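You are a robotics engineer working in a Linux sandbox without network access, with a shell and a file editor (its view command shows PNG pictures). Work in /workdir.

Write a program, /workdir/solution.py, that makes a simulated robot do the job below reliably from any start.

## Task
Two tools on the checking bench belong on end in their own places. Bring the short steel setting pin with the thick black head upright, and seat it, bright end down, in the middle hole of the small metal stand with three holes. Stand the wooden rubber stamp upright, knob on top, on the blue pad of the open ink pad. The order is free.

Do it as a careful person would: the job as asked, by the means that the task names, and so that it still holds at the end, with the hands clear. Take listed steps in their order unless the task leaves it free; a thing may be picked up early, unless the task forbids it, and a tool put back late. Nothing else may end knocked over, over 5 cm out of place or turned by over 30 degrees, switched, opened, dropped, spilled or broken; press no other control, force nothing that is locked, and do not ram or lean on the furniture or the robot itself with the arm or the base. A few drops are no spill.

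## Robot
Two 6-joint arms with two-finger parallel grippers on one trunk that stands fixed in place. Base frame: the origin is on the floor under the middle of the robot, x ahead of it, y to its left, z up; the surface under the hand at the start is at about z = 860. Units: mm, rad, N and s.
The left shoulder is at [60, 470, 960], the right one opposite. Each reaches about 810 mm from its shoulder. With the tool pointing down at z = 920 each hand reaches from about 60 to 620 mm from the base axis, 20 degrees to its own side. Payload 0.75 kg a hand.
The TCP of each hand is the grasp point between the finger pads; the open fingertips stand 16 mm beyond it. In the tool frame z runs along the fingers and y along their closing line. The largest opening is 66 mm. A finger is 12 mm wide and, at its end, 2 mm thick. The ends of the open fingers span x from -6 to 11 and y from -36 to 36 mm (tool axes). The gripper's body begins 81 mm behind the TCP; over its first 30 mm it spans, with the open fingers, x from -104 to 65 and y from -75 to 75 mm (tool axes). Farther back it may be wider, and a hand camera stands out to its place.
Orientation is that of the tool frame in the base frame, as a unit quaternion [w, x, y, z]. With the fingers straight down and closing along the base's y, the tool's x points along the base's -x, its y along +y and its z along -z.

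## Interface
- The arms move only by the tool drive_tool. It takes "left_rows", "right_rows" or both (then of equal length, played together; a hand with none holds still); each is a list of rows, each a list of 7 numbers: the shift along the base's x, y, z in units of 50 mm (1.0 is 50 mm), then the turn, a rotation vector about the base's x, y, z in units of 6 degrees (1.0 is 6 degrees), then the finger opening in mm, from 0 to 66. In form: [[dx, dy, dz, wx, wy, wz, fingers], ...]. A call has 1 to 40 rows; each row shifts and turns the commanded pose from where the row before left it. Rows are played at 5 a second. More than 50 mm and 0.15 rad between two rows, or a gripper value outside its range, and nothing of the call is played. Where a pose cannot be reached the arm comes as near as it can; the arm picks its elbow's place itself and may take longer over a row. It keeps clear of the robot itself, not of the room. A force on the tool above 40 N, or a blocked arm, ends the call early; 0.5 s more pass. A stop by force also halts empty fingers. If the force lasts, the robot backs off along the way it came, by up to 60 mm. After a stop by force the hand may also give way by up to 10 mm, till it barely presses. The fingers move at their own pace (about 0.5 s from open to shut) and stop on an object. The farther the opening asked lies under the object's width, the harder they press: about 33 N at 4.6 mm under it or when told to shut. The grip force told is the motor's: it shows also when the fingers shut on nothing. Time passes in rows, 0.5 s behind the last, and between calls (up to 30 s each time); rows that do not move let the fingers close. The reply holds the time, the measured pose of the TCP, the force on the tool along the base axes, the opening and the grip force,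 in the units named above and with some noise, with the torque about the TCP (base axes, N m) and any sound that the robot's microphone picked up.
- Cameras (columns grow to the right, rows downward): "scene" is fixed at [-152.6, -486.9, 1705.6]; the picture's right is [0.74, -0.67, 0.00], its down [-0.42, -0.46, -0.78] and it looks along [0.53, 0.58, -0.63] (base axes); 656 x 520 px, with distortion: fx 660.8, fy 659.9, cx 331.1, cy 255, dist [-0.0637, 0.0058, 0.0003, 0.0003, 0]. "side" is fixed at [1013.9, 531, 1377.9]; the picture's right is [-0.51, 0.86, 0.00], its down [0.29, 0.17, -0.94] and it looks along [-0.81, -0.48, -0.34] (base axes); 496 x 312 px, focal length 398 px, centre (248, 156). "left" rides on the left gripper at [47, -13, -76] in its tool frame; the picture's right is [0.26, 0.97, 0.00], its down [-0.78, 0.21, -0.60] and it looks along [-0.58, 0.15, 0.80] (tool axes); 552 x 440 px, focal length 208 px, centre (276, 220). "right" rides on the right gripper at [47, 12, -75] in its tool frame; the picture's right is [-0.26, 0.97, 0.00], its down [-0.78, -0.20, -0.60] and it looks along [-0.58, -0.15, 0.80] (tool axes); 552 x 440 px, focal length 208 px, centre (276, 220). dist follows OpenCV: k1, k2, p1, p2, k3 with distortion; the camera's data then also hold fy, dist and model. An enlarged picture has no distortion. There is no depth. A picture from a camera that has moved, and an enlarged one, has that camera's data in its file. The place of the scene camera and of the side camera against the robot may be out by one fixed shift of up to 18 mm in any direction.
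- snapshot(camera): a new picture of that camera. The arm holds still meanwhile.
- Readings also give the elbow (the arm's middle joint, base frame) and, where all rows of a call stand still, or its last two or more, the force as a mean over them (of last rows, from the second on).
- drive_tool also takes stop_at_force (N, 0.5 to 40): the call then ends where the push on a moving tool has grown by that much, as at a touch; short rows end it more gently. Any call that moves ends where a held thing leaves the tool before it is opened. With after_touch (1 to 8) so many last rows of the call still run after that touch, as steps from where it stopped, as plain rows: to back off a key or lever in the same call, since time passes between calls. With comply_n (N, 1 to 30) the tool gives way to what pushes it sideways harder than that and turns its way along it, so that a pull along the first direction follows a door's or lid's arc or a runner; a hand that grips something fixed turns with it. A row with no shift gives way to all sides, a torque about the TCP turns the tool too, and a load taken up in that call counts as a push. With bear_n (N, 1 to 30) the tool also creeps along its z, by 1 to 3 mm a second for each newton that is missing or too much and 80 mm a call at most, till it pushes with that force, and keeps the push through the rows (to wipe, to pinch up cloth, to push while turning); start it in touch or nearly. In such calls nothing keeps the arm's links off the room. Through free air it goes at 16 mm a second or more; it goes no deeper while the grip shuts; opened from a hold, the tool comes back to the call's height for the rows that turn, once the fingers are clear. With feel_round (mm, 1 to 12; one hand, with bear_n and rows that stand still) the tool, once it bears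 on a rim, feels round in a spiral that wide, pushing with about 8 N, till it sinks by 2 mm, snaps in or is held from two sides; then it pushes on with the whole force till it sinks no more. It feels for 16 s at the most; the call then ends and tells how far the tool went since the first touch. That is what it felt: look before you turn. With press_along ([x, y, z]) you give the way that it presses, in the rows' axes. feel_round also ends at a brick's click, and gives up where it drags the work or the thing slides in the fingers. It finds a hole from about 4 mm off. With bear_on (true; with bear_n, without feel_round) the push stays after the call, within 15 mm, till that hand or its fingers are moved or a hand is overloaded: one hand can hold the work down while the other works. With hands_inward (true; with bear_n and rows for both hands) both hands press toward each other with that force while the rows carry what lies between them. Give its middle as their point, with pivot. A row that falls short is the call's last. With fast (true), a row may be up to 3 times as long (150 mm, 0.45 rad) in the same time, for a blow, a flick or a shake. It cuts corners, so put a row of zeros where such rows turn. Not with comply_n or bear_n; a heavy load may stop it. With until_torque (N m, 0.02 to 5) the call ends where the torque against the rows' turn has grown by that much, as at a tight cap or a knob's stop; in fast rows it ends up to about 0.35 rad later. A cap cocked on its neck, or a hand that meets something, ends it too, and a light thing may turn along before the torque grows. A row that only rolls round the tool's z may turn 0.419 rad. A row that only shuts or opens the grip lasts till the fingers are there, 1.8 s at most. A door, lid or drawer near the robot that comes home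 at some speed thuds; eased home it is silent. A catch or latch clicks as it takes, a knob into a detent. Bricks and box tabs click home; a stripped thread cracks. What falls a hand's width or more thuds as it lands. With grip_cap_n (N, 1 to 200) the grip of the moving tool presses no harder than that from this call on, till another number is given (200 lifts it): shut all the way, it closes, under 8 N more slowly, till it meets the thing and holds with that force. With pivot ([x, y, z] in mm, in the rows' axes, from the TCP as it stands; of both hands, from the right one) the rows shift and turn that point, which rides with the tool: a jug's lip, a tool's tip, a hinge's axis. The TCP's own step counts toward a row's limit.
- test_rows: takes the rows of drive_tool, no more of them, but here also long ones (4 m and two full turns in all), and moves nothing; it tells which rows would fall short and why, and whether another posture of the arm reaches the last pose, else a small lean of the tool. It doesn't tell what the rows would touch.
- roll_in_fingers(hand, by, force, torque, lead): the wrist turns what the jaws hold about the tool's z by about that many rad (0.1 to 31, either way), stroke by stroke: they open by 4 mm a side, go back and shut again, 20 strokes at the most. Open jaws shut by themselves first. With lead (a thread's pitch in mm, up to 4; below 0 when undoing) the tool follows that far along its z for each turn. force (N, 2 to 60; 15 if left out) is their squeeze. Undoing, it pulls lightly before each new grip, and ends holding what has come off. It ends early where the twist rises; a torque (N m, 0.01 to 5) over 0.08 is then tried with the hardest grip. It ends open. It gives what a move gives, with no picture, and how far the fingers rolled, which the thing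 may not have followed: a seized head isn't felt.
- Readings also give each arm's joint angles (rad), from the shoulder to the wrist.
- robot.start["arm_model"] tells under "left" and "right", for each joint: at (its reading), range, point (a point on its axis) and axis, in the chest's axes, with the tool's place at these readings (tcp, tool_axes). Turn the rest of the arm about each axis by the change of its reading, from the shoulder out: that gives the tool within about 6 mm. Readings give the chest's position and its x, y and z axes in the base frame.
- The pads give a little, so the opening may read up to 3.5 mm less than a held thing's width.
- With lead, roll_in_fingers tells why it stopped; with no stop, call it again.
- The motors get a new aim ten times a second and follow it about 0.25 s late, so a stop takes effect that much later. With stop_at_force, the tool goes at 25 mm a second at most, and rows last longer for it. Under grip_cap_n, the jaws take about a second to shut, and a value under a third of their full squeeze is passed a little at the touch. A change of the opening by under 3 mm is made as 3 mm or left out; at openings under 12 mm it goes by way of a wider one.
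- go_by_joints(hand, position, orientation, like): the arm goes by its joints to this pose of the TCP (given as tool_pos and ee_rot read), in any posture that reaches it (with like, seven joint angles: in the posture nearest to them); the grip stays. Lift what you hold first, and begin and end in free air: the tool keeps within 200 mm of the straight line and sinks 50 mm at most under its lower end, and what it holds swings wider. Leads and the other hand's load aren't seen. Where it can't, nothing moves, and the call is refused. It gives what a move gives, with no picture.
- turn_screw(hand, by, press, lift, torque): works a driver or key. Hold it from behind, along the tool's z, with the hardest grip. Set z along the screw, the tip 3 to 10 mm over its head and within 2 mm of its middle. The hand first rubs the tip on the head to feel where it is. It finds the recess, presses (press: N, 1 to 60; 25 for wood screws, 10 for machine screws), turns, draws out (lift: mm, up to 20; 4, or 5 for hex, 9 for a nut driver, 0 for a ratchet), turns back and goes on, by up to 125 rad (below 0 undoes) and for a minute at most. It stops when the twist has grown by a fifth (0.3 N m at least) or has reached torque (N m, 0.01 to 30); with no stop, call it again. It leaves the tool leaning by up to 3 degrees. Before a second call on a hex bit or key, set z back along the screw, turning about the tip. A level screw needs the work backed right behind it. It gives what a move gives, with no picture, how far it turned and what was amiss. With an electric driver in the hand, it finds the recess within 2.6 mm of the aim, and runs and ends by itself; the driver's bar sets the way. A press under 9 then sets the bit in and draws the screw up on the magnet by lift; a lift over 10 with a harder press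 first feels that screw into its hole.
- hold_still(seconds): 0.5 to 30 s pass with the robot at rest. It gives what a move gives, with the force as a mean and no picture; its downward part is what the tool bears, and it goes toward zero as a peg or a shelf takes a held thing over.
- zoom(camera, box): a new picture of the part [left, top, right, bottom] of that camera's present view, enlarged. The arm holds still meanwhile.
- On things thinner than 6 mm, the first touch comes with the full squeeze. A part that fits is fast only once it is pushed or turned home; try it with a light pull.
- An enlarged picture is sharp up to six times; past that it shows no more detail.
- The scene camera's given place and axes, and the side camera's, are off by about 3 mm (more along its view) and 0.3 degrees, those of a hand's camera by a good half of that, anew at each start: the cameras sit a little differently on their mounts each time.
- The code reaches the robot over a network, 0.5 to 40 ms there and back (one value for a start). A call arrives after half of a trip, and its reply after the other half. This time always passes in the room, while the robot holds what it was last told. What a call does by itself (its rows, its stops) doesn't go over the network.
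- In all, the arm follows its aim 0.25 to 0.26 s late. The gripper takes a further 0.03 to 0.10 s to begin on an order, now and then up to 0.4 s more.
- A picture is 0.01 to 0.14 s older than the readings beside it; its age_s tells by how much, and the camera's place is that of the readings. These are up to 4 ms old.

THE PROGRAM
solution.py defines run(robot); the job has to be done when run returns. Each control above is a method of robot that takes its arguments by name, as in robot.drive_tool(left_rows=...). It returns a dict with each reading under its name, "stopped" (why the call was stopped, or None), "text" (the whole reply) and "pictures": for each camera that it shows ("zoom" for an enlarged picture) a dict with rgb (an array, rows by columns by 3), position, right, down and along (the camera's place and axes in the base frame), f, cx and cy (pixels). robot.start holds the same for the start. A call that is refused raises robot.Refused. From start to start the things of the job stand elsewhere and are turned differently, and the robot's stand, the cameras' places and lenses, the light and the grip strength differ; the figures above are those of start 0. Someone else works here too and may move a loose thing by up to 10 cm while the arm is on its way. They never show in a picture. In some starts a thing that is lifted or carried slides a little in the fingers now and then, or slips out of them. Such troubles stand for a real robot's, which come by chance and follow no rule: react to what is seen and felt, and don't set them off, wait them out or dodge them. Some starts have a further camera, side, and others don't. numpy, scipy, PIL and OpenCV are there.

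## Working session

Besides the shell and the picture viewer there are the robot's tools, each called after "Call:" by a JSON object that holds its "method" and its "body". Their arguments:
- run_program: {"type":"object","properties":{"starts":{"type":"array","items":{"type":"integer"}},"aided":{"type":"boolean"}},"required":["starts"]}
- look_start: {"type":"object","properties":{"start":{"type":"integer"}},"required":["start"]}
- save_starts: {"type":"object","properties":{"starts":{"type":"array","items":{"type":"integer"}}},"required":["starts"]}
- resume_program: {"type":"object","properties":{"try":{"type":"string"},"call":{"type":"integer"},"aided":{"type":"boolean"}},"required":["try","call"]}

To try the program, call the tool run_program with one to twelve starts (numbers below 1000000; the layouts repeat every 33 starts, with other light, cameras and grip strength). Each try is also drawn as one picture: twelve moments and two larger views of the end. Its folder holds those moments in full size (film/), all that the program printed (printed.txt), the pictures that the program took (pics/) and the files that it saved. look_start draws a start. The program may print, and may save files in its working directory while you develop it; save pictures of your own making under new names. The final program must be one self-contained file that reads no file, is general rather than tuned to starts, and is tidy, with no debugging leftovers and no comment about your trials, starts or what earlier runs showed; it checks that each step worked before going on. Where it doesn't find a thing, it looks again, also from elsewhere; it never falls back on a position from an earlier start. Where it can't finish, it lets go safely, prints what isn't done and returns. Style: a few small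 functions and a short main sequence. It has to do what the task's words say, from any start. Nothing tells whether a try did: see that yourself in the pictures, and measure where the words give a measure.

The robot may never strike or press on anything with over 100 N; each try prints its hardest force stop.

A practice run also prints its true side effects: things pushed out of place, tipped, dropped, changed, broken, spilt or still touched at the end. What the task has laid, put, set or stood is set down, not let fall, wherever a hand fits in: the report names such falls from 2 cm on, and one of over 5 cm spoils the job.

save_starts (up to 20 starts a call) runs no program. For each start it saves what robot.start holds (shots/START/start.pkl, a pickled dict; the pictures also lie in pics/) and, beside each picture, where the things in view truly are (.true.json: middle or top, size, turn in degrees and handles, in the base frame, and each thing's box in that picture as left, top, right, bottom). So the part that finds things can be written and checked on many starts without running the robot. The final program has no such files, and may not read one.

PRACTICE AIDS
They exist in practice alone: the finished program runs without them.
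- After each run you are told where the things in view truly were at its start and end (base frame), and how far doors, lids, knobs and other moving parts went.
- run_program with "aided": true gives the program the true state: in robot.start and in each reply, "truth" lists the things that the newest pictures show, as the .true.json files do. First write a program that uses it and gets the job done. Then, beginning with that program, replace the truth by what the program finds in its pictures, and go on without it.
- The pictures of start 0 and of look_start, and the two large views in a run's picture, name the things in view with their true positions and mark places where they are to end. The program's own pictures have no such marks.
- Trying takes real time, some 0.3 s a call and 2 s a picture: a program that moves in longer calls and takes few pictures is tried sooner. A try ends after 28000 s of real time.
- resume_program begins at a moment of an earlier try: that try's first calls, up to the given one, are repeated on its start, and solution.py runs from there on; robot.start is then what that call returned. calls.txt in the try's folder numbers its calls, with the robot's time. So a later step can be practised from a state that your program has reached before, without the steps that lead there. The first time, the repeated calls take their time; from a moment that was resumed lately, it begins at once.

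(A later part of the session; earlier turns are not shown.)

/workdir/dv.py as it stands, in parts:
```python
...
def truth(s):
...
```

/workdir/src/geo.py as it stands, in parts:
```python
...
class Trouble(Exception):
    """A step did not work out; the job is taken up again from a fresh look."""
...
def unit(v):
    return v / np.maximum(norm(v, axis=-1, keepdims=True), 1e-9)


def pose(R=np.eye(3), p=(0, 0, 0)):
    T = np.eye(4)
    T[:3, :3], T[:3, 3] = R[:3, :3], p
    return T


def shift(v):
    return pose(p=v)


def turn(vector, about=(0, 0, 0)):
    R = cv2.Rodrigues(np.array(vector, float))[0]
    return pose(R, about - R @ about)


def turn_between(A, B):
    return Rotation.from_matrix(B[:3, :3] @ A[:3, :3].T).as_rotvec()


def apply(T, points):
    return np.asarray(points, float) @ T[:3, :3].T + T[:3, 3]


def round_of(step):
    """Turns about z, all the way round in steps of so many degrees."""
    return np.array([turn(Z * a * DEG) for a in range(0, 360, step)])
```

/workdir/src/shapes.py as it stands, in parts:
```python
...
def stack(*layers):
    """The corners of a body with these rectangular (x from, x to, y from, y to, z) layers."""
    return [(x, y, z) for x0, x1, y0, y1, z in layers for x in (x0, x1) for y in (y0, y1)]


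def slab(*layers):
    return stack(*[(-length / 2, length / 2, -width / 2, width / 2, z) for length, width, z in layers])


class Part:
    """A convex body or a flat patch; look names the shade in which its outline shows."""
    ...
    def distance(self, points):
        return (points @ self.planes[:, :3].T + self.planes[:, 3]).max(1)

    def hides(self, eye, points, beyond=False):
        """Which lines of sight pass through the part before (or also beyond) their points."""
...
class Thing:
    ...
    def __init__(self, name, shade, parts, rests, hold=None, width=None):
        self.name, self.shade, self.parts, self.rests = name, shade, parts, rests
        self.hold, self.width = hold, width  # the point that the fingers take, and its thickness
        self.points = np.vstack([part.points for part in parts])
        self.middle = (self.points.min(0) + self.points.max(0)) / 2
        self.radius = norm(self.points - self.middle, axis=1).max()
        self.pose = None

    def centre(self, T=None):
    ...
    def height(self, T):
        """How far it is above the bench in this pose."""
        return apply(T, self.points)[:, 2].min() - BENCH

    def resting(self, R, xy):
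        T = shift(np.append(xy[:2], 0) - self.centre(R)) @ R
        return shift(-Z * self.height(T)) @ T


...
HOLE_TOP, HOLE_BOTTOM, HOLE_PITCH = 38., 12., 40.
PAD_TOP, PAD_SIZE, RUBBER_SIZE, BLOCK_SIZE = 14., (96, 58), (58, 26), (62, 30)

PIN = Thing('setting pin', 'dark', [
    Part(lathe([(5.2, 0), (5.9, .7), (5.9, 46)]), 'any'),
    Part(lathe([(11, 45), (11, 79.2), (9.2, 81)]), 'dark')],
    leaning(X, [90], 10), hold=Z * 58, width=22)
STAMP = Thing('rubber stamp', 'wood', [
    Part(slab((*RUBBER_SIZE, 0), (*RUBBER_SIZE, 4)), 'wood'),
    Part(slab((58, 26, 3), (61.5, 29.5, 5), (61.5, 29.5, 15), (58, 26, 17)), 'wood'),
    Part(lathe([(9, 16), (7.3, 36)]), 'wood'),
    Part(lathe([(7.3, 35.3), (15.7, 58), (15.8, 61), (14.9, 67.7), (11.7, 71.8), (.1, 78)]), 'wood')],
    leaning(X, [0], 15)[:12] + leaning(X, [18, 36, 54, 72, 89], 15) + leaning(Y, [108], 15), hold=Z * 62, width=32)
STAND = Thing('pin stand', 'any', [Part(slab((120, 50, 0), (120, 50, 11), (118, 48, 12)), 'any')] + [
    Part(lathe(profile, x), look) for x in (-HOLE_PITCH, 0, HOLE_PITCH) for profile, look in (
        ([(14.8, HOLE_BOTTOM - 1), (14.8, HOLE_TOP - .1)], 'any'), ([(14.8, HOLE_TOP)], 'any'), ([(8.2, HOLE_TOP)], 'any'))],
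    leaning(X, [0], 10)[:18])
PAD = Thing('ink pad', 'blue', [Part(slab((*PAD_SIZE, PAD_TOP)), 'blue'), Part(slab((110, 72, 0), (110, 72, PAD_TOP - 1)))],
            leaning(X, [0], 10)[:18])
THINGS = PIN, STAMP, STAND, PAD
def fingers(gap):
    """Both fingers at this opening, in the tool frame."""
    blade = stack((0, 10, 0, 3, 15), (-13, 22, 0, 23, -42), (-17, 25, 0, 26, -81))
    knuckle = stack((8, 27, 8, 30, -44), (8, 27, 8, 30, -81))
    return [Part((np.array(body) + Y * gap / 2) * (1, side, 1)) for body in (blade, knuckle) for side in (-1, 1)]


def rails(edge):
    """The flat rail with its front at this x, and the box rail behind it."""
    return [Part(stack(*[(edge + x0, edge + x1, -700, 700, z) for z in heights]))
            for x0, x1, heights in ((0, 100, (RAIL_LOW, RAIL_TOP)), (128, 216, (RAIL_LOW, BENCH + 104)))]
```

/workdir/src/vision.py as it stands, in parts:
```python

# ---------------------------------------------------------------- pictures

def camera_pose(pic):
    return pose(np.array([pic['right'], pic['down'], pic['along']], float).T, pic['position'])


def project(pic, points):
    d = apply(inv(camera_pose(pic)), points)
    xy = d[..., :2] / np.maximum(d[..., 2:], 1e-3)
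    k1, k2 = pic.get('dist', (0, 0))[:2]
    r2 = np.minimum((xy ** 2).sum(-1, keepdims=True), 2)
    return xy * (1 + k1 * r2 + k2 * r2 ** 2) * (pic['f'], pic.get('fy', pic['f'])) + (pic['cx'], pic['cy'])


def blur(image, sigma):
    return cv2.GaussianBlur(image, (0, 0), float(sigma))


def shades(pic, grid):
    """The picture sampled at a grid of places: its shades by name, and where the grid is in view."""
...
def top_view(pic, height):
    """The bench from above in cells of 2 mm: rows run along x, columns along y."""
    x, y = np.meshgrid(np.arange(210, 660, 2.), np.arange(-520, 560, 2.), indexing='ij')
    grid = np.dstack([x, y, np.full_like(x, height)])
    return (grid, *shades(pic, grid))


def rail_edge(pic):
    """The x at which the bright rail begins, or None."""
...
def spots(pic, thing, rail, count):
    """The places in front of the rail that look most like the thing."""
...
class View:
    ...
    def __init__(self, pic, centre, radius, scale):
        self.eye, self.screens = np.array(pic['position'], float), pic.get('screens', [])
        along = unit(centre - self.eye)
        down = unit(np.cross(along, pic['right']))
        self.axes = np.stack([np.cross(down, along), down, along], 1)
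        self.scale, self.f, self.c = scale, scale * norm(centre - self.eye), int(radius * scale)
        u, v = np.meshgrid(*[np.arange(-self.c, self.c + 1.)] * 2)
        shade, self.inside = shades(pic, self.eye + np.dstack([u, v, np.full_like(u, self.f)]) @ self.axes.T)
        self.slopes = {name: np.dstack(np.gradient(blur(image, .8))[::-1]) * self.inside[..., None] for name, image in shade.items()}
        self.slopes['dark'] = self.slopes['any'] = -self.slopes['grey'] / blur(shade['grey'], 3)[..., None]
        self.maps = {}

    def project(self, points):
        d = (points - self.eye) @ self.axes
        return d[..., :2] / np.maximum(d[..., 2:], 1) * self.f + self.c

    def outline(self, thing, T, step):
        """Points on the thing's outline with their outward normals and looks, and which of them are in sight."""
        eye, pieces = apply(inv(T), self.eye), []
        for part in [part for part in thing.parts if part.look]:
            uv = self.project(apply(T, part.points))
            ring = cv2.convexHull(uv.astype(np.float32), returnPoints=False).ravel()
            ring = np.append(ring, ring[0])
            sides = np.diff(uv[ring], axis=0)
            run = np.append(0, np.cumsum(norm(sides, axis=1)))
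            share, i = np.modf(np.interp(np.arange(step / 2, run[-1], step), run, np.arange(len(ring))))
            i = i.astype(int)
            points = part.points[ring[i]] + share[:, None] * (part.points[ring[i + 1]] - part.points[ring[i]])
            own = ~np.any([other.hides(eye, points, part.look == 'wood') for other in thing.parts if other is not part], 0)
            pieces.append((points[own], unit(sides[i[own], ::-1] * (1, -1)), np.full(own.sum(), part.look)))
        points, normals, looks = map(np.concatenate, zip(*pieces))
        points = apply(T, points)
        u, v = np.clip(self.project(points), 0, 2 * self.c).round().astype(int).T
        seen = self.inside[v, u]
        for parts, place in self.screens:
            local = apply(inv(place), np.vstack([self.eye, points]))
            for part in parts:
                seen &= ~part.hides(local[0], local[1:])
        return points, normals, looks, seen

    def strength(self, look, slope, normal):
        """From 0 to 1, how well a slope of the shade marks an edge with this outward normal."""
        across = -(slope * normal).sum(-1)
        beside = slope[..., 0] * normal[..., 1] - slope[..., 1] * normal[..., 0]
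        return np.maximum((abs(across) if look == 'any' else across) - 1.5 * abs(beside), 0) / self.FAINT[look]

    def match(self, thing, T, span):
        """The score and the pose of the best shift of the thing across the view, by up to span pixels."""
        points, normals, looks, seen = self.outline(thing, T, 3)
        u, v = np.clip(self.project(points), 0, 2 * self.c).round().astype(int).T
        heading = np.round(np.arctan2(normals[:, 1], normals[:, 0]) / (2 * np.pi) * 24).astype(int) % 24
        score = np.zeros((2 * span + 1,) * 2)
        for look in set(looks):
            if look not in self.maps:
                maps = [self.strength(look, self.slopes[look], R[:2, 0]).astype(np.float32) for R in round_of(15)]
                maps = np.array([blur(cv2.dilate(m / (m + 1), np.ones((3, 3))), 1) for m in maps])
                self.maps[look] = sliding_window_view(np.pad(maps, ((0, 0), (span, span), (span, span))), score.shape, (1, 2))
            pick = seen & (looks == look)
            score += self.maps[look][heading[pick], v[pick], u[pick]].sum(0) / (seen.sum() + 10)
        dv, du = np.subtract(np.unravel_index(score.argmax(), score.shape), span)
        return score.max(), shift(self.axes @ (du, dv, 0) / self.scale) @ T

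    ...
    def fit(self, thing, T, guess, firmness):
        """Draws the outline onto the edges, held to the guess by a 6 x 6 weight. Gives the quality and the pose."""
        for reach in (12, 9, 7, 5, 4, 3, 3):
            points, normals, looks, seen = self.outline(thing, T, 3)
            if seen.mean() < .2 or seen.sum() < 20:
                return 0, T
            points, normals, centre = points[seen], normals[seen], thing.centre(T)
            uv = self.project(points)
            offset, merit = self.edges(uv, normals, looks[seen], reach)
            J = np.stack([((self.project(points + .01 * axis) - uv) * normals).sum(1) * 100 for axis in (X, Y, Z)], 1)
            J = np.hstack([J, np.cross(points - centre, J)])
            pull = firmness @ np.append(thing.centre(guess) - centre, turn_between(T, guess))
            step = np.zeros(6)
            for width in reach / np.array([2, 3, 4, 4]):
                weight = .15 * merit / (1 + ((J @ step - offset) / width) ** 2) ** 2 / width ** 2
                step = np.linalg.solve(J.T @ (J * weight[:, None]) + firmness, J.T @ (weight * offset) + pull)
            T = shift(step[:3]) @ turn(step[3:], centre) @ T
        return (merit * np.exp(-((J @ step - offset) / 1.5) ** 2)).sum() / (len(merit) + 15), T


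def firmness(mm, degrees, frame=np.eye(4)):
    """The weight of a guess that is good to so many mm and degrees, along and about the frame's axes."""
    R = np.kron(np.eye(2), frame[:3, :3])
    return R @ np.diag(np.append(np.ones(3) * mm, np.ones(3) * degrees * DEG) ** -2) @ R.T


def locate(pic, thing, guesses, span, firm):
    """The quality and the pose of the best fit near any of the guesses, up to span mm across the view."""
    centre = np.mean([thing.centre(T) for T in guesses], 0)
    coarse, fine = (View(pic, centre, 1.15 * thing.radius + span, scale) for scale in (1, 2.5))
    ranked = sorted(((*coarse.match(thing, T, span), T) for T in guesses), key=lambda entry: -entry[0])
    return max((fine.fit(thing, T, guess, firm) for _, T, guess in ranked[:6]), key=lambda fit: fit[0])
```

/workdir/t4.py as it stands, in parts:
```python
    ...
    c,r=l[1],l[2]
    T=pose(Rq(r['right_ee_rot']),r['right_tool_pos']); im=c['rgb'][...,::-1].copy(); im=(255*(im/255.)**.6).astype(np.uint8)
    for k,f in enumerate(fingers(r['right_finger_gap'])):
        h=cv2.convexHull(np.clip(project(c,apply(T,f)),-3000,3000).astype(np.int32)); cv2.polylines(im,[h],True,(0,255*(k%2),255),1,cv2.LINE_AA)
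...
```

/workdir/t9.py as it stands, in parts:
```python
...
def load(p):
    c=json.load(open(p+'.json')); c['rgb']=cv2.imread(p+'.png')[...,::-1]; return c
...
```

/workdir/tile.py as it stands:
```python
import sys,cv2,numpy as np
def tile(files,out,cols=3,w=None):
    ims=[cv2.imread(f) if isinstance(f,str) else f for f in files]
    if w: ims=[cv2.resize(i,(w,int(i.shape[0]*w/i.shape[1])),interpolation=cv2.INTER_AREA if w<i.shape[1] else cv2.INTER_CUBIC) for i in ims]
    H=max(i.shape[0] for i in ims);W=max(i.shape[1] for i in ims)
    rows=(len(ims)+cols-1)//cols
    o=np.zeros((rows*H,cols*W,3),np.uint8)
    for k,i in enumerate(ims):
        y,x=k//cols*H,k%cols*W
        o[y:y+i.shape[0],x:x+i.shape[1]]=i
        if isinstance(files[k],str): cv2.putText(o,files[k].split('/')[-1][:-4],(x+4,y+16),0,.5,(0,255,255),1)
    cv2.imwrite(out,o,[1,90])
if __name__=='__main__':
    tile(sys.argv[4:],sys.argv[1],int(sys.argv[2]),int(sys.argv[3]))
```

View /workdir/v/a.jpg

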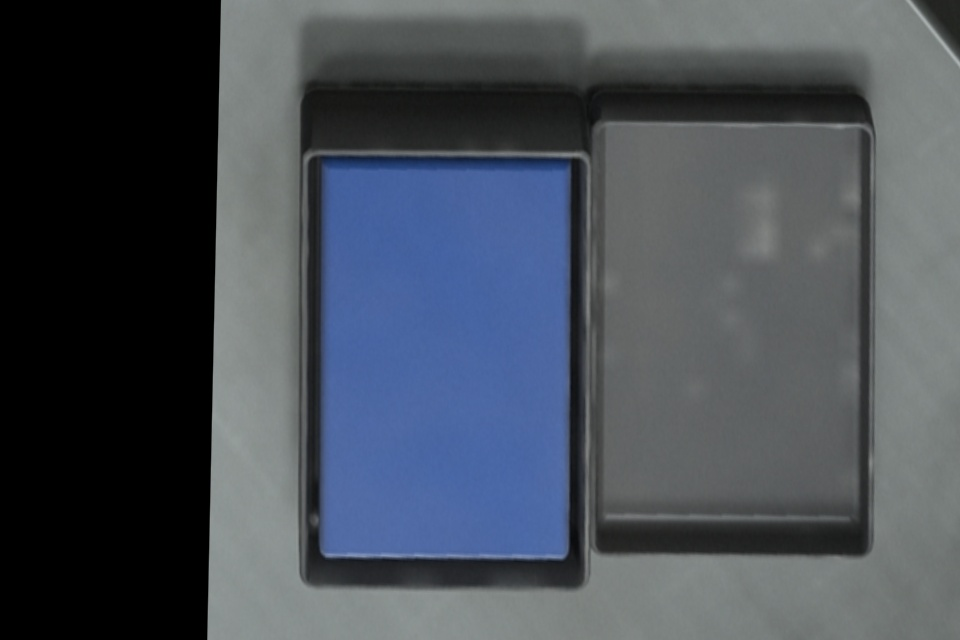

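```bash
cd /workdir && python3 - <<'EOF'
s=open('src/shapes.py').read()
s=s.replace("14., (96, 58), (58, 26)","14., (100, 62), (58, 26)")
s=s.replace("""        self.pose = None
""","""        self.hull = Part(self.points[::1 + len(self.points) // 100])
        self.pose = None
""")
s=s.replace("""def rails(edge):""","""BODY = [Part(stack((-108, 70, -80, 80, -77), (-108, 70, -80, 80, -115))), Part(slab((110, 110, -115), (110, 110, -250)))]


def rails(edge):""")
open('src/shapes.py','w').write(s)
s=open('src/vision.py').read()
s=s.replace('''def blur(image''','''def hidden(pic, points):
    """Which points lie behind one of the picture's screens: the fingers, the rails or another thing."""
    out = np.zeros(len(points), bool)
    for parts, place, beyond in pic['screens']:
        eye, local = apply(inv(place), pic['position']), apply(inv(place), points)
        for part in parts:
            out |= part.hides(eye, local, beyond)
    return out


def blur(image''')
s=s.replace("""    return (grid, *shades(pic, grid))
""","""    shade, inside = shades(pic, grid)
    inside[inside] = ~hidden(pic, grid[inside])
    return grid, shade, inside
""")
s=s.replace("self.eye, self.screens = np.array(pic['position'], float), pic.get('screens', [])","self.pic, self.eye = pic, np.array(pic['position'], float)")
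s=s.replace("        shade, self.inside = shades(pic, self.eye","        self.shade, self.inside = shades(pic, self.eye").replace("for name, image in shade.items()}","for name, image in self.shade.items()}").replace("/ blur(shade['grey'], 3)[..., None]","/ blur(self.shade['grey'], 3)[..., None]")
old=s[s.index("        seen = self.inside[v, u]"):s.index("    def strength")]
s=s.replace(old,"""        return points, normals, looks, self.inside[v, u] & ~hidden(self.pic, points)

    def coverage(self, thing, T):
        \"\"\"The share of the thing's colour in this view that lies within its outline.\"\"\"
        if thing.shade not in self.shade:
            return 1
        coloured = (self.shade[thing.shade] > .25) & self.inside
        covered = np.zeros(coloured.shape, np.uint8)
        for part in [part for part in thing.parts if part.look]:
            cv2.fillConvexPoly(covered, cv2.convexHull(self.project(apply(T, part.points)).clip(-1e4, 1e4).round().astype(np.int32)), 1)
        return covered[coloured].sum() / (coloured.sum() + 1)

""")
s=s.replace("/ (seen.sum() + 10)","/ (.75 * seen.sum() + .25 * len(seen))")
s=s.replace("""        return (merit * np.exp(-((J @ step - offset) / 1.5) ** 2)).sum() / (len(merit) + 15), T""","""        support = (merit * np.exp(-((J @ step - offset) / 1.5) ** 2)).sum() / (.75 * seen.sum() + .25 * len(seen))
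        return support * self.coverage(thing, T), T""")
open('src/vision.py','w').write(s)
EOF
cat > src/arm.py <<'EOF'

# ---------------------------------------------------------------- arms

SHOULDERS = {'left': np.array([60, 470, 960.]), 'right': np.array([60, -470, 960.])}
UPPER_ARM, FOREARM, HAND = np.array([59.5, 0, 300]), 300., 199.8
LOWEST = np.array([-2.3, -1.2, .5, -2.95, .25, -2.95])   # joint angles that plans keep within
HIGHEST = np.array([2.3, 1.18, 2.6, 2.95, 2.1, 2.95])
COMFORT = np.array([.5, .4, .4, .5, .4, .4])             # and how far from these they had better stay
BACKLASH = np.array([1.5, 17, 4, 2, 3, 2]) / 1000        # how far a joint trails its command, either way
OPEN = 28                                                # how much wider than a thing the fingers open


def strain(q):
    """The cost of a posture: nought if it is comfortable, infinite beyond the limits."""
    room = np.minimum(q - LOWEST, HIGHEST - q)
    return np.where((room > 0).all(-1), (np.maximum(1 - room / COMFORT, 0) ** 2).sum(-1), np.inf)


class Arm:
    """One arm, steered by its joint angles so that their friction can be allowed for."""

    def __init__(self, robot, side):
        self.robot, self.side, self.shoulder = robot, side, SHOULDERS[side]
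        self.read(robot.start)
        self.mount = inv(self.pose) @ camera_pose(robot.start['pictures'][side])
        self.command, self.lag, self.opening = self.q, np.zeros(6), 66
        self.load = None  # the thing in the fingers and its pose in the tool frame

    def forward(self, q):
        upper = turn(Z * q[0]) @ turn(Y * q[1])
        fore = upper @ turn(Y * q[2])
        tool = fore @ turn(Z * q[3]) @ turn(Y * q[4]) @ turn(Z * q[5])
        return pose(tool, self.shoulder + apply(upper, UPPER_ARM) + FOREARM * fore[:3, 2] + HAND * tool[:3, 2])

    def joints(self, T):
        """The joint angles for a tool pose, or for an array of them."""
        x, y, z = np.moveaxis(T[..., :3, 3] - HAND * T[..., :3, 2] - self.shoulder, -1, 0)
        span, upper, lean = np.sqrt(x * x + y * y + z * z), norm(UPPER_ARM), np.arctan2(np.hypot(x, y), z)
        rise, sink = (np.arccos(np.clip((a * a + span * span - b * b) / (2 * a * span), -1, 1)) for a, b in ((upper, FOREARM), (FOREARM, upper)))
        swing, shoulder, pitch = np.arctan2(y, x), lean - rise - np.arctan2(UPPER_ARM[0], UPPER_ARM[2]), lean + sink
        fore = Rotation.from_euler('ZY', np.stack([swing, pitch], -1).reshape(-1, 2)).as_matrix().reshape(T[..., :3, :3].shape)
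        W = np.swapaxes(fore, -1, -2) @ T[..., :3, :3]
        return np.stack([swing, shoulder, pitch - shoulder, np.arctan2(W[..., 1, 2], W[..., 0, 2]),
                         np.arccos(np.clip(W[..., 2, 2], -1, 1)), np.arctan2(W[..., 2, 1], -W[..., 2, 0])], -1)

    def read(self, reply):
        R = Rotation.from_quat(np.roll(reply[self.side + '_ee_rot'], -1)).as_matrix()
        self.pose, self.gap = pose(R, reply[self.side + '_tool_pos']), reply[self.side + '_finger_gap']
        self.q = self.joints(self.pose)

    def play(self, commands, **options):
        """Plays a list of commanded joint angles."""
        poses = [self.forward(q) for q in [self.command, *commands]]
        rows = [[*map(float, (B[:3, 3] - A[:3, 3]) / 50), *map(float, turn_between(A, B) / (6 * DEG)), self.opening]
                for A, B in zip(poses, poses[1:])]
        before = self.q - self.command
        for first in range(0, len(rows), 40):
            reply = self.robot.drive_tool(**{self.side + '_rows': rows[first:first + 40]}, **options)
            self.read(reply)
            self.command = commands[:first + 40][-1]
            if reply['stopped'] or abs(self.q - self.command).max() > .2:
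                self.command = self.q
                raise Trouble(f'the {self.side} arm stopped short ({reply["stopped"] or "it did not follow"})')
        self.lag = np.clip(self.lag + self.q - self.command - before, -BACKLASH, BACKLASH)

    def follow(self, path, pace=1., boost=0.):
        """Goes through these joint angles, taking up the backlash wherever a joint turns back."""
        here, command, lag, commands = self.q, self.command, self.lag, []
        for q in path:
            change = q - here
            slack = (lag + np.sign(change) * (BACKLASH + boost)) * np.clip(abs(change) / .002, 0, 1)
            count = int(np.ceil(max(abs(change).sum() / .12, abs(change[:3]).sum() / .05, .01) / pace))
            commands += [command + slack + change * i / count for i in range(count + 1)]
            here, command, lag = q, commands[-1], lag - slack
        self.play(commands)

    def move(self, T, within=np.inf, pace=.5):
        """A short move, repeated a few times while the tool is not within so many mm of the pose."""
        q, boost = self.joints(T), 0
        if (q < LOWEST - .12).any() or (q > HIGHEST + .06).any() or abs(q - self.q).max() > 1.2:
            raise Trouble(f'the {self.side} arm cannot reach on from here')
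        for _ in range(4):
            start = self.q
            self.follow([q], pace, boost)
            if norm(self.pose[:3, 3] - T[:3, 3]) < within:
                break
            boost = BACKLASH / 4 * (abs(self.q - start) < abs(q - start) / 2)

    def grip(self, opening):
        self.opening = float(opening)
        self.play([self.command] * 3)

EOF
cat > src/cell.py <<'EOF'

# ---------------------------------------------------------------- the work cell

GOOD_FIT = .25              # the least quality of a fit that is believed
GRIP = np.array([4, 0, 7.])  # where a thing is held, in the tool frame


def tool_pose(place, heading, lean):
    """A tool at this place that leans away from straight down toward the heading, with its camera behind."""
    return shift(place) @ turn(Z * heading) @ turn(Y * (np.pi - lean))


class Cell:
    """The arms, the cameras and what is known of the bench."""

    def __init__(self, robot):
        self.robot = robot
        self.arms = {side: Arm(robot, side) for side in SHOULDERS}
        self.rail = None  # the x of the rail's front edge

    # ---- looking

    def picture(self, camera, places=None, radius=0):
        """A new picture, enlarged round the places if any are given; None if they are out of view."""
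        lens, arm = self.robot.start['pictures'][camera], self.arms.get(camera)
        if places is None:
            pic = self.robot.snapshot(camera=camera)['pictures'][camera]
        else:
            T = arm.pose @ arm.mount if arm else camera_pose(lens)
            lens = {**lens, 'right': T[:3, 0], 'down': T[:3, 1], 'along': T[:3, 2], 'position': T[:3, 3]}
            size = np.array(lens['rgb'].shape[1::-1])
            uv = project(lens, [place + radius * way for place in places for way in [*T[:3, :3].T, *-T[:3, :3].T]]).clip(0, size)
            if np.ptp(uv, axis=0).min() < 10:
                return None
            half = size * np.clip((np.ptp(uv, axis=0) / size).max(), 1 / 6, 1) / 2
            centre = np.clip((uv.min(0) + uv.max(0)) / 2, half, size - half)
            pic = self.robot.zoom(camera=camera, box=[int(v) for v in (*(centre - half), *(centre + half))])['pictures']['zoom']
        return {**pic, 'screens': [(fingers(arm.gap), camera_pose(pic) @ inv(arm.mount), True)] if arm else []}

    def screened(self, pic, others=()):
        """The picture, knowing that the rails and these other things may hide something."""
        more = [(rails(self.rail), np.eye(4), False)] + [(other.parts, other.pose, False) for other in others]
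        return {**pic, 'screens': pic['screens'] + more}

    def search(self, camera, wanted, near=None):
        """Looks over the bench (or round one place) for things lying anyhow. Gives those that it did not find."""
        pic = self.picture(camera)
        if self.rail is None or camera in self.arms:
            self.rail = rail_edge(pic) or self.rail
        if self.rail is None:
            return wanted
        return [thing for thing in wanted if not any(
            self.examine(camera, thing, spot) for spot in spots(pic, thing, self.rail, 4) if near is None or norm((spot - near)[:2]) < 160)]

    def examine(self, camera, thing, spot):
        pic = self.picture(camera, [spot], 1.15 * thing.radius + 25)
        guesses = [thing.resting(R, spot) for R in thing.rests]
        quality, T = locate(self.screened(pic), thing, guesses, 30, firmness(15, 10 if thing.hold is not None else 3))
        if quality < GOOD_FIT:
            return False
        ray = thing.centre(T) - pic['position']
        thing.pose = T if camera in self.arms else shift(-ray * thing.height(T) / ray[2]) @ T
        return True

    def find(self, wanted):
        """Finds things with the fixed cameras, and failing that with the hands' cameras from several places."""
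        for camera in ('scene', 'side'):
            if wanted and camera in self.robot.start['pictures']:
                wanted = self.search(camera, wanted)
        for y in (-150, 150, -350, 350, 0) if wanted else ():
            arm = self.arms['left' if y > 0 else 'right']
            self.look_at(arm, np.array([430, y, BENCH + 100]))
            wanted = self.search(arm.side, wanted)
            if not wanted:
                return
        if wanted:
            raise Trouble('cannot see the ' + ' or the '.join(thing.name for thing in wanted))

    def inspect(self, thing):
        """Finds out how a thing lies with a close look from above, searching the bench if it has gone."""
        for _ in range(2):
            if thing.pose is None:
                self.find([thing])
            place = thing.centre()
            arm = min(self.arms.values(), key=lambda arm: norm(arm.shoulder - place))
            self.look_at(arm, place)
            if not self.search(arm.side, [thing], place):
                return
            thing.pose = None
        raise Trouble(f'the {thing.name} is not where it seemed to be')

    def track(self, arm, thing, span, degrees=4, pic=None, others=()):
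        """Updates the pose of a thing near the hand, and tells whether it was seen there."""
        pic = pic or self.picture(arm.side, [thing.centre()], thing.radius + span)
        if pic is None:
            return False
        ray = unit(thing.centre() - pic['position'])
        guesses = [shift(ray * depth * span) @ thing.pose for depth in (0, -.4, .4)]
        quality, T = locate(self.screened(pic, others), thing, guesses, span, firmness(span / 2, degrees))
        if quality > GOOD_FIT:
            thing.pose = T
        return quality > GOOD_FIT

    def track_load(self, arm, pic=None, others=()):
        """Updates how the held thing sits in the fingers, where it may have slid or swung."""
        thing, held = arm.load
        if abs(arm.gap - thing.width) > 8:
            raise Trouble(f'the {thing.name} has left the fingers')
        pic = pic or self.picture(arm.side, [thing.centre(arm.pose @ held)], thing.radius + 15)
        tool = camera_pose(pic) @ inv(arm.mount)
        guesses = [tool @ turn(Y * swing * DEG, GRIP) @ held for swing in (0, -10, 10, -20, 20)]
        quality, T = locate({**pic, 'screens': pic['screens'] + [(other.parts, other.pose, False) for other in others]},
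                            thing, guesses, 12, firmness((5, 2, 5), (3, 8, 3), tool))
        if quality > GOOD_FIT:
            arm.load, thing.pose = (thing, inv(tool) @ T), T
        return quality > GOOD_FIT

    # ---- moving

    def clearance(self, T, gap, load=None, skip=None):
        """How near the hand in this pose, and its load, come to the bench, the rails and the other things."""
        moving = [(part, T) for part in fingers(gap) + BODY] + ([(load[0].hull, T @ load[1])] if load else [])
        things = [thing for thing in THINGS if thing.pose is not None and thing is not skip and not (load and thing is load[0])]
        fixed = [(thing.hull, thing.pose) for thing in things]
        marks = [apply(place, part.points) for part, place in fixed]
        if self.rail:
            fixed += [(part, np.eye(4)) for part in rails(self.rail)]
            marks += [[(self.rail + x, T[1, 3] + y, z) for y in range(-200, 200, 10)] for x, z in ((0, RAIL_TOP), (128, BENCH + 104))]
        corners = np.vstack([apply(place, part.points) for part, place in moving])
        gaps = [part.distance(apply(inv(place), corners)).min() for part, place in fixed]
        gaps += [part.distance(apply(inv(place), np.vstack(marks))).min() for part, place in moving if marks]
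        return min([corners[:, 2].min() - BENCH] + gaps)

    def crowding(self, T, gap, load=None, skip=None):
        """The cost of how little room the hand has in this pose and on its way there."""
        room = min(self.clearance(T @ shift(-Z * back), gap, load, skip) for back in (0, 30))
        return max(1 - room / 8, 0) ** 2 if room > -6 else np.inf

    def cheapest(self, arm, poses, costs, skip=None):
        """Which of these tool poses costs least, counting the arm's strain and the room that it has."""
        costs = costs + strain(arm.joints(poses))
        best = [(costs[i] + self.crowding(poses[i], arm.gap, None, skip), i) for i in np.argsort(costs)[:25]]
        if not np.isfinite(min(best)[0]):
            raise Trouble(f'the {arm.side} arm has no way to get there')
        return min(best)[1]

    def travel(self, arm, T):
        """Goes to a pose on as low a way as is clear; the other arm makes room first."""
        for other in self.arms.values():
            if other is not arm:
                self.park(other)
        self.swing(arm, arm.joints(T))

    def swing(self, arm, q):
        for lift in (0, .04, .08, .14, .22, .32):
            start, end = arm.q - lift * np.eye(6)[1], q - lift * np.eye(6)[1]
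            room = [self.clearance(arm.forward(start + share * (end - start)), arm.gap, arm.load) for share in np.linspace(0, 1, 16)]
            if min(room) > (20 if lift else min(20, room[0] - 1, room[-1] - 1)):
                break
        arm.follow([start, end, q] if lift else [q])

    def park(self, arm):
        q = arm.joints(tool_pose((280, arm.shoulder[1], BENCH + 290), 0, 0))
        if abs(arm.q - q).max() > .2:
            self.swing(arm, q)

    def look_at(self, arm, place, like=None):
        """Brings the hand to where its camera sees the place well, turned like the given pose if it can."""
        ways = [(heading, lean) for heading in range(0, 360, 15) for lean in (0, 10, 20, 30, 40)]
        poses = np.array([tool_pose(place, heading * DEG, lean * DEG) @ shift((-10, 0, -140)) for heading, lean in ways])
        like = tool_pose(place, 0, 10 * DEG) if like is None else like
        costs = np.array([norm(turn_between(like, T)) for T in poses])
        self.travel(arm, poses[self.cheapest(arm, poses, costs)])

EOF
cat > src/jobs.py <<'EOF'

# ---------------------------------------------------------------- planning

def grasps(thing):
    """Tool poses in the thing's frame, with the camera on the side of its foot; their slants; their costs."""
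    ways = [(heading, slant) for heading in range(0, 360, 15) for slant in (0, 15, 30, 40, 48, 55, 62, 70, 80, 90, 105, 120)]
    poses = np.array([tool_pose(thing.hold, heading * DEG, slant * DEG) @ shift(-GRIP) for heading, slant in ways])
    level = abs((thing.pose @ poses)[:, 2, 1])  # the fingers should close on a level line
    slants = np.array(ways)[:, 1]
    return poses, slants, slants / 100 + (level / .3) ** 2


def hole_places():
    """The poses of the seated pin in the stand's frame, and their costs."""
    return shift(Z * HOLE_BOTTOM) @ round_of(15), np.zeros(24)


def pad_places(rail):
    """For each way round, the stamp's pose in the pad's frame that is furthest from the rim and the rail, and its cost."""
    offsets = np.array([(x, y, PAD_TOP) for x in range(-40, 41) for y in range(-20, 21)])
    places, costs = [], []
    for R in round_of(10):
        to_rim = (np.array(PAD_SIZE) / 2 - abs(offsets[:, :2]) - abs(R[:2, :2]) @ RUBBER_SIZE / 2).min(1)
        to_rail = rail - apply(PAD.pose, offsets)[:, 0] - abs((PAD.pose @ R)[0, :2]) @ BLOCK_SIZE / 2
        margin = np.minimum(to_rim, to_rail) - .05 * norm(offsets[:, :2], axis=1)
        places.append(shift(offsets[margin.argmax()]) @ R)
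        costs.append(max(1 - margin.max() / 16, 0) ** 2 * 2)
    return np.array(places), np.where(np.array(costs) < min(costs) + .8, costs, np.inf)


def places_for(cell, thing):
    """What the thing goes on, with its possible poses there and their costs."""
    return (STAND, *hole_places()) if thing is PIN else (PAD, *pad_places(cell.rail))


def spare_places(cell, thing):
    """Poses on free parts of the bench from which the thing can be taken with a better grasp, and their costs."""
    others = [other for other in THINGS if other is not thing and other.pose is not None]
    ways = [(R @ turn(Y * -90 * DEG) @ turn(Z * 90 * DEG), 2.) for R in round_of(30)[[0, 1, -1]]]
    ways += [(R, 0.) for R in round_of(30)] if thing is STAMP else []
    free = [xy for xy in np.array([(cell.rail - x, y) for x in (110, 160) for y in range(-300, 301, 50)])
            if all(norm(other.centre()[:2] - xy) > other.radius + 85 for other in others)]
    free = sorted(free, key=lambda xy: norm(xy - thing.centre()[:2]))[:6]
    return np.array([thing.resting(R, xy) for xy in free for R, _ in ways]), np.array([cost for _ in free for _, cost in ways])


def plan(cell, thing, goals, goal_costs, slants):
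    """The arm, the grasp and the goal pose with which the thing is moved most easily, or None."""
    poses, slant, costs = grasps(thing)
    costs = np.where((slants[0] <= slant) & (slant <= slants[1]), costs, np.inf)
    options = []
    for arm in cell.arms.values():
        taking = costs + np.maximum(*(strain(arm.joints(thing.pose @ poses @ shift(-Z * back))) for back in (0, 45)))
        for i in np.flatnonzero(taking < taking.min() + 3):
            cost = taking[i] + cell.crowding(thing.pose @ poses[i], thing.width + OPEN, None, thing)
            putting = goal_costs + strain(arm.joints(goals @ poses[i]))
            options += [(cost + putting[k], arm, poses[i], goals[k]) for k in np.argsort(putting)[:3]]
    options = sorted((option for option in options if option[0] < 8), key=lambda option: option[0])[:30]
    costs = [cost + cell.crowding(goal @ grasp, thing.width + OPEN, None, thing) for cost, _, grasp, goal in options]
    return options[np.argmin(costs)][1:] if options and min(costs) < 8 else None


# ---------------------------------------------------------------- handling

def pick(cell, arm, thing, grasp):
    """Closes in on the thing under the hand's camera, grips it and lifts it clear."""
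    arm.grip(thing.width + OPEN)
    cell.travel(arm, thing.pose @ grasp @ shift(-Z * 50))
    for back, span in ((25, 25), (0, 15), (0, 10), (0, 10), (0, 10)):
        expected = thing.pose
        if not cell.track(arm, thing, span) or norm(turn_between(expected, thing.pose)) > 20 * DEG:
            raise Trouble(f'the {thing.name} is no longer where it was')
        goal = thing.pose @ grasp @ shift(-Z * back)
        if back == 0 and norm(goal[:3, 3] - arm.pose[:3, 3]) < 2.5:
            break
        arm.move(goal, within=3 if back else 1.5)
    held = inv(arm.pose) @ thing.pose
    arm.grip(0)
    arm.load = thing, shift(-Y * apply(held, thing.hold)[1]) @ held
    if abs(arm.gap - thing.width) > 5:
        raise Trouble(f'the fingers missed the {thing.name}')
    points = apply(thing.pose, thing.points)
    away = -X * np.clip(points[:, 0].max() + 25 - cell.rail, 0, 70)
    if (points[points[:, 2] < RAIL_LOW, 0] > cell.rail - 12).any():
        arm.move(shift(away + 4 * Z) @ arm.pose)
        away = 0
    arm.move(shift(away + 35 * Z) @ arm.pose)
    if not cell.track_load(arm):
        print(f'the {thing.name} does not show well in the fingers')


def release(arm):
    """Opens the fingers and draws them back along their length."""
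    if arm.load:
        arm.grip(arm.load[0].width + OPEN)
        arm.load = None
    arm.move(shift(10 * Z) @ arm.pose @ shift(-Z * 55))


def hover(cell, arm, target, place, height, span):
    """Brings the load to a height over its place, looks, and gives where its foot is from that place."""
    thing, held = arm.load
    arm.move(target.pose @ shift(Z * height) @ place @ inv(held), within=1.5)
    return sight(cell, arm, target, place, span)


def sight(cell, arm, target, place, span):
    thing, held = arm.load
    pic = cell.picture(arm.side, [thing.centre(arm.pose @ held), target.centre()], 60)
    thing.pose = arm.pose @ held
    seen = cell.track(arm, target, span, 1.5, pic, [thing])
    seen &= cell.track_load(arm, pic, [target])
    return (inv(target.pose) @ thing.pose)[:3, 3] - place[:3, 3], seen


def bring_over(cell, arm):
    """Carries the load to above its place, with a look at that on the way. Gives the target and the place."""
    thing = arm.load[0]

    def best_place():
        target, places, costs = places_for(cell, thing)
        poses = target.pose @ places @ inv(arm.load[1])
        if thing is PIN:
            costs = costs + .5 * (poses[:, :3, 0] @ target.pose[:3, 0]) ** 2 + .5 * (poses[:, :3, 2] @ target.pose[:3, 0]) ** 2
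        i = cell.cheapest(arm, poses, costs, thing)
        return target, places[i], poses[i]

    target, place, goal = best_place()
    cell.look_at(arm, target.centre(), goal)
    cell.track_load(arm)
    if not cell.track(arm, target, 35, others=[thing]):
        cell.find([target])
        raise Trouble(f'the {target.name} was not where expected')
    target, place, goal = best_place()
    cell.travel(arm, shift(Z * (45 if thing is PIN else 25)) @ goal)
    return target, place


def insert_pin(cell, arm):
    stand, place = bring_over(cell, arm)
    depth = HOLE_TOP - HOLE_BOTTOM
    hover(cell, arm, stand, place, depth + 12, 12)
    for _ in range(6):
        offset, seen = hover(cell, arm, stand, place, depth + 5, 6)
        if not seen or norm(offset[:2]) > 1.2:
            continue
        offset, seen = hover_down(cell, arm, stand, place, depth - 8)
        if offset[2] < depth - 4:
            break
    else:
        raise Trouble('the pin does not go into the hole')
    hover_down(cell, arm, stand, place, -3)


def hover_down(cell, arm, target, place, height):
    arm.move(target.pose @ shift(Z * height) @ place @ inv(arm.load[1]), pace=.15)
    return sight(cell, arm, target, place, 6)


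def set_stamp(cell, arm):
    pad, place = bring_over(cell, arm)
    hover(cell, arm, pad, place, 14, 8)
    hover(cell, arm, pad, place, 7, 6)
    hover_down(cell, arm, pad, place, -5)


def in_place(thing):
    """Whether the thing stands where it belongs, going by the latest poses."""
    if thing is PIN:
        T = inv(STAND.pose) @ PIN.pose
        return T[2, 2] > np.cos(10 * DEG) and norm(T[:2, 3]) < 6 and T[2, 3] < HOLE_BOTTOM + 6
    T = inv(PAD.pose) @ STAMP.pose
    rubber = apply(T, slab((*RUBBER_SIZE, 0)))
    return T[2, 2] > np.cos(10 * DEG) and (abs(rubber[:, :2]) < np.array(PAD_SIZE) / 2 + 3).all()


def do_job(cell, thing):
    cell.inspect(thing)
    target, places, costs = places_for(cell, thing)
    arm, grasp, _ = plan(cell, thing, target.pose @ places, costs, (50, 62) if thing is PIN else (0, 80))
    pick(cell, arm, thing, grasp)
    (insert_pin if thing is PIN else set_stamp)(cell, arm)
    release(arm)
    cell.track(arm, target, 15, others=[thing])
    cell.track(arm, thing, 15, others=[target])
    return in_place(thing)


def run(robot):
    cell = Cell(robot)
    cell.find(THINGS)
    for thing in (PIN, STAMP):
        print(thing.name, do_job(cell, thing))
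    for arm in cell.arms.values():
        cell.park(arm)
EOF
cat > t10.py <<'EOF'
import os; os.environ['PARTS']='geo shapes vision arm cell jobs'
from dv import *
class Rb: pass
def truepose(tr):
    c=np.array(tr['setting pin']['centre']); PIN.pose=PIN.resting(turn(Z*-90*DEG)@turn(X*90*DEG),c)
    t=tr['rubber stamp']; R=turn(Z*t['yaw']*DEG)@turn(X*-t['tilt']*DEG); STAMP.pose=shift(np.array(t['centre'])-STAMP.centre(R))@R
    STAND.pose=STAND.resting(turn(Z*90*DEG),np.array(tr['pin stand']['centre']))
    PAD.pose=PAD.resting(turn(Z*tr['ink pad']['yaw']*DEG),np.array(tr['ink pad']['top']))
def desc(arm,T):
    z=T[:3,2]; q=arm.joints(T)
    return f'hd {np.arctan2(z[1],z[0])/DEG:4.0f} lean {np.arccos(-z[2])/DEG:3.0f} q{q[1:].round(1)} s{strain(q):.1f}'
if __name__=='__main__':
  for s in S:
    rb=Rb(); rb.start=start(s); tr=truth(s); cell=Cell(rb); truepose(tr); cell.rail=tr['pin stand']['centre'][0]+83
    for th in (PIN,STAMP):
        if th is PIN and s not in (0,3,8,16,11): continue
        t0=time.time()
        target,places,costs=places_for(cell,th)
        r=plan(cell,th,target.pose@places,costs,(50,62) if th is PIN else (0,80))
        if r is None: print(s,th.name,'NO PLAN'); continue
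        arm,g,goal=r; rel=inv(target.pose)@goal
        print(f'{s:2d}',th.name[-3:],arm.side[0],f'b{np.arccos(-g[2,2])/DEG:.0f}',desc(arm,th.pose@g),f'c{cell.clearance(th.pose@g,th.width+OPEN,None,th):.0f} |',desc(arm,goal@g),f'c{cell.clearance(goal@g,th.width+OPEN,None,th):.0f}',rel[:2,3].round(),f'{np.arctan(rel[1,0]/rel[0,0])/DEG:.0f} {time.time()-t0:.1f}s')
EOF
export OMP_NUM_THREADS=1; python3 t10.py
```

```text
 0 pin r b55 hd    0 lean  35 q[ 0.6  1.4 -0.7  0.9 -1.8] s0.0 c2 | hd   -0 lean  55 q[ 0.1  2.2 -1.4  0.7  2. ] s0.0 c19 [0. 0.] 0 0.1s
 0 amp l b62 hd   -0 lean  19 q[ 0.8  0.8  0.2  1.3 -0.8] s0.0 c2 | hd  -49 lean  62 q[-0.1  2.6 -2.   0.6  2.4] s0.9 c46 [0. 0.] -10 0.2s
 2 amp l b62 hd   -0 lean  19 q[ 0.8  0.8  0.2  1.3 -0.8] s0.0 c2 | hd -108 lean  62 q[ 0.4  1.7 -1.   1.5  2.2] s0.0 c10 [0. 0.] -0 0.3s
 3 pin r b55 hd    0 lean  35 q[ 0.7  1.2 -0.6  0.9 -1.9] s0.0 c2 | hd   90 lean  55 q[ 0.4  1.7  1.1  1.1 -2. ] s0.0 c14 [0. 0.] 90 0.1s
 3 amp l b80 hd   -0 lean  37 q[ 0.8  1.   0.5  1.  -1. ] s0.0 c2 | hd  -92 lean  80 q[ 0.3  2.2 -1.6  1.3  2.5] s0.0 c26 [-0.  0.] -0 0.2s
 4 amp l b80 hd   -0 lean  37 q[ 0.8  1.   0.5  1.  -1. ] s0.0 c2 | hd    1 lean  80 q[ 0.3  2.3  1.6  1.3 -2.6] s0.0 c26 [0. 0.] 10 0.2s
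 6 amp l b62 hd   -0 lean  19 q[ 0.8  0.8  0.2  1.3 -0.8] s0.0 c2 | hd -147 lean  62 q[ 0.3  1.9 -0.7  1.8  2.5] s0.0 c46 [0. 0.] 10 0.3s
 8 pin r b55 hd    0 lean  35 q[ 0.7  1.2 -0.6  0.9 -1.9] s0.0 c2 | hd   90 lean  55 q[ 0.4  1.7  1.1  1.1 -2. ] s0.0 c14 [0. 0.] 90 0.1s
 8 amp l b80 hd   -0 lean  37 q[ 0.8  1.   0.5  1.  -1. ] s0.0 c2 | hd   60 lean  80 q[ 0.6  1.8  1.3  1.6 -2.4] s0.0 c26 [0. 0.] -0 0.2s
 9 amp l b30 hd  -69 lean  30 q[ 0.7  1.  -0.3  1.   0.7] s0.0 c9 | hd   15 lean  30 q[ 0.6  1.1  0.5  1.2 -1.2] s0.0 c26 [-4.  1.] -0 0.6s
10 amp l b80 hd   -0 lean  37 q[ 0.8  1.   0.5  1.  -1. ] s0.0 c2 | hd  -90 lean  80 q[ 0.4  2.2 -1.6  1.4  2.5] s0.0 c26 [0. 0.] -10 0.2s
11 pin r b55 hd    0 lean  35 q[ 0.6  1.4 -0.7  0.9 -1.8] s0.0 c2 | hd   -0 lean  55 q[ 0.1  2.2 -1.4  0.7  2. ] s0.0 c19 [0. 0.] 0 0.1s
11 amp l b62 hd   -0 lean  19 q[ 0.8  0.8  0.2  1.3 -0.8] s0.0 c2 | hd   10 lean  62 q[ 0.1  2.3  1.2  1.3 -2.3] s0.0 c46 [0. 0.] 10 0.3s
12 amp l b80 hd   -1 lean  24 q[ 0.9  0.6  0.3  1.3 -0.9] s0.6 c6 | hd  -14 lean  80 q[ 0.4  2.1  1.8  1.2 -2.5] s0.0 c26 [0. 0.] -0 0.2s
13 amp l b80 hd   -0 lean  37 q[ 0.8  1.   0.5  1.  -1. ] s0.0 c2 | hd   57 lean  80 q[ 0.6  1.6  1.2  1.7 -2.3] s0.0 c26 [ 0. -0.] -0 0.1s
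14 amp l b70 hd   -0 lean  27 q[ 0.7  1.   0.4  1.1 -1. ] s0.0 c2 | hd   39 lean  70 q[ 0.3  2.1  1.4  1.2 -2.4] s0.0 c32 [0. 0.] -0 0.2s
15 amp l b80 hd   -0 lean  37 q[ 0.8  0.9  0.6  1.1 -1.1] s0.0 c2 | hd   20 lean  80 q[ 0.5  1.9  1.7  1.3 -2.4] s0.0 c24 [11.  8.] -0 0.2s
16 pin r b55 hd    0 lean  35 q[ 0.9  0.9 -0.6  1.  -2. ] s0.1 c2 | hd   -0 lean  55 q[ 0.3  1.9 -1.3  0.7  1.9] s0.0 c19 [0. 0.] 0 0.1s
16 amp l b70 hd   -0 lean  27 q[ 0.7  1.   0.3  1.1 -0.8] s0.0 c2 | hd   25 lean  70 q[ 0.3  2.1  1.4  1.3 -2.4] s0.0 c43 [-0. -0.] -0 0.2s
17 amp l b70 hd   -0 lean  27 q[ 0.9  0.6  0.4  1.3 -0.9] s0.6 c2 | hd  -66 lean  70 q[-0.   2.6 -2.   0.9  2.6] s1.0 c43 [0. 0.] -20 0.1s
18 amp l b55 hd   -0 lean  12 q[ 0.7  1.   0.1  1.3 -0.7] s0.0 c2 | hd  -71 lean  55 q[-0.1  2.5 -1.4  0.7  2.1] s0.4 c45 [0. 0.] -10 0.2s
19 amp l b80 hd   -0 lean  37 q[ 0.8  0.9  0.6  1.1 -1.1] s0.0 c2 | hd   42 lean  80 q[ 0.8  1.4  1.3  1.6 -2.2] s0.0 c24 [-0.  0.] -10 0.1s
20 amp l b70 hd   -0 lean  27 q[ 0.7  1.   0.4  1.1 -1. ] s0.0 c2 | hd  -92 lean  70 q[ 0.2  2.2 -1.5  1.1  2.4] s0.0 c43 [0. 0.] -0 0.2s
22 amp l b70 hd   -0 lean  27 q[ 0.7  1.   0.3  1.1 -0.8] s0.0 c2 | hd   28 lean  70 q[ 0.2  2.2  1.7  1.  -2.4] s0.0 c41 [0. 0.] -0 0.2s
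23 amp l b55 hd  -14 lean  25 q[ 0.7  0.9  0.3  1.1 -0.7] s0.0 c5 | hd  -81 lean  55 q[ 0.2  2.  -1.3  0.9  2. ] s0.0 c29 [ 0. -0.] -0 0.5s
25 amp l b62 hd   -0 lean  19 q[ 0.8  0.8  0.2  1.3 -0.8] s0.0 c2 | hd   20 lean  62 q[-0.   2.4  1.6  0.9 -2.3] s0.3 c46 [0. 0.] 10 0.2s
26 amp l b80 hd  -24 lean  39 q[ 0.8  1.   0.3  0.8 -0.8] s0.0 c-2 | hd   55 lean  80 q[ 0.7  1.5  1.2  1.7 -2.3] s0.0 c26 [ 0. -0.] -0 0.1s
27 amp l b80 hd   -0 lean  37 q[ 0.8  1.   0.5  1.  -1. ] s0.0 c2 | hd  -70 lean  80 q[ 0.3  2.3 -1.8  1.2  2.6] s0.1 c26 [ 0. -0.] -20 0.1s
28 amp l b62 hd   -0 lean  19 q[ 0.8  0.8  0.2  1.3 -0.8] s0.0 c2 | hd  107 lean  62 q[ 0.6  1.5  0.4  2.1 -2.7] s1.0 c49 [ 0. -0.] -20 0.1s
29 amp l b80 hd   -0 lean  37 q[ 0.8  1.   0.5  1.  -1. ] s0.0 c2 | hd  -92 lean  80 q[ 0.3  2.2 -1.7  1.3  2.5] s0.0 c26 [ 0. -0.] -0 0.1s
30 amp l b62 hd  -32 lean  17 q[ 0.7  1.1  0.1  1.1 -0.9] s0.0 c4 | hd   -2 lean  62 q[ 0.3  1.9  1.6  0.7 -2. ] s0.0 c22 [34.  0.] 90 0.2s
32 amp l b80 hd   -0 lean  37 q[ 0.8  0.9  0.6  1.1 -1.1] s0.0 c2 | hd   32 lean  80 q[ 0.3  2.3  1.3  1.5 -2.6] s0.1 c26 [-0.  0.] 10 0.1s
```

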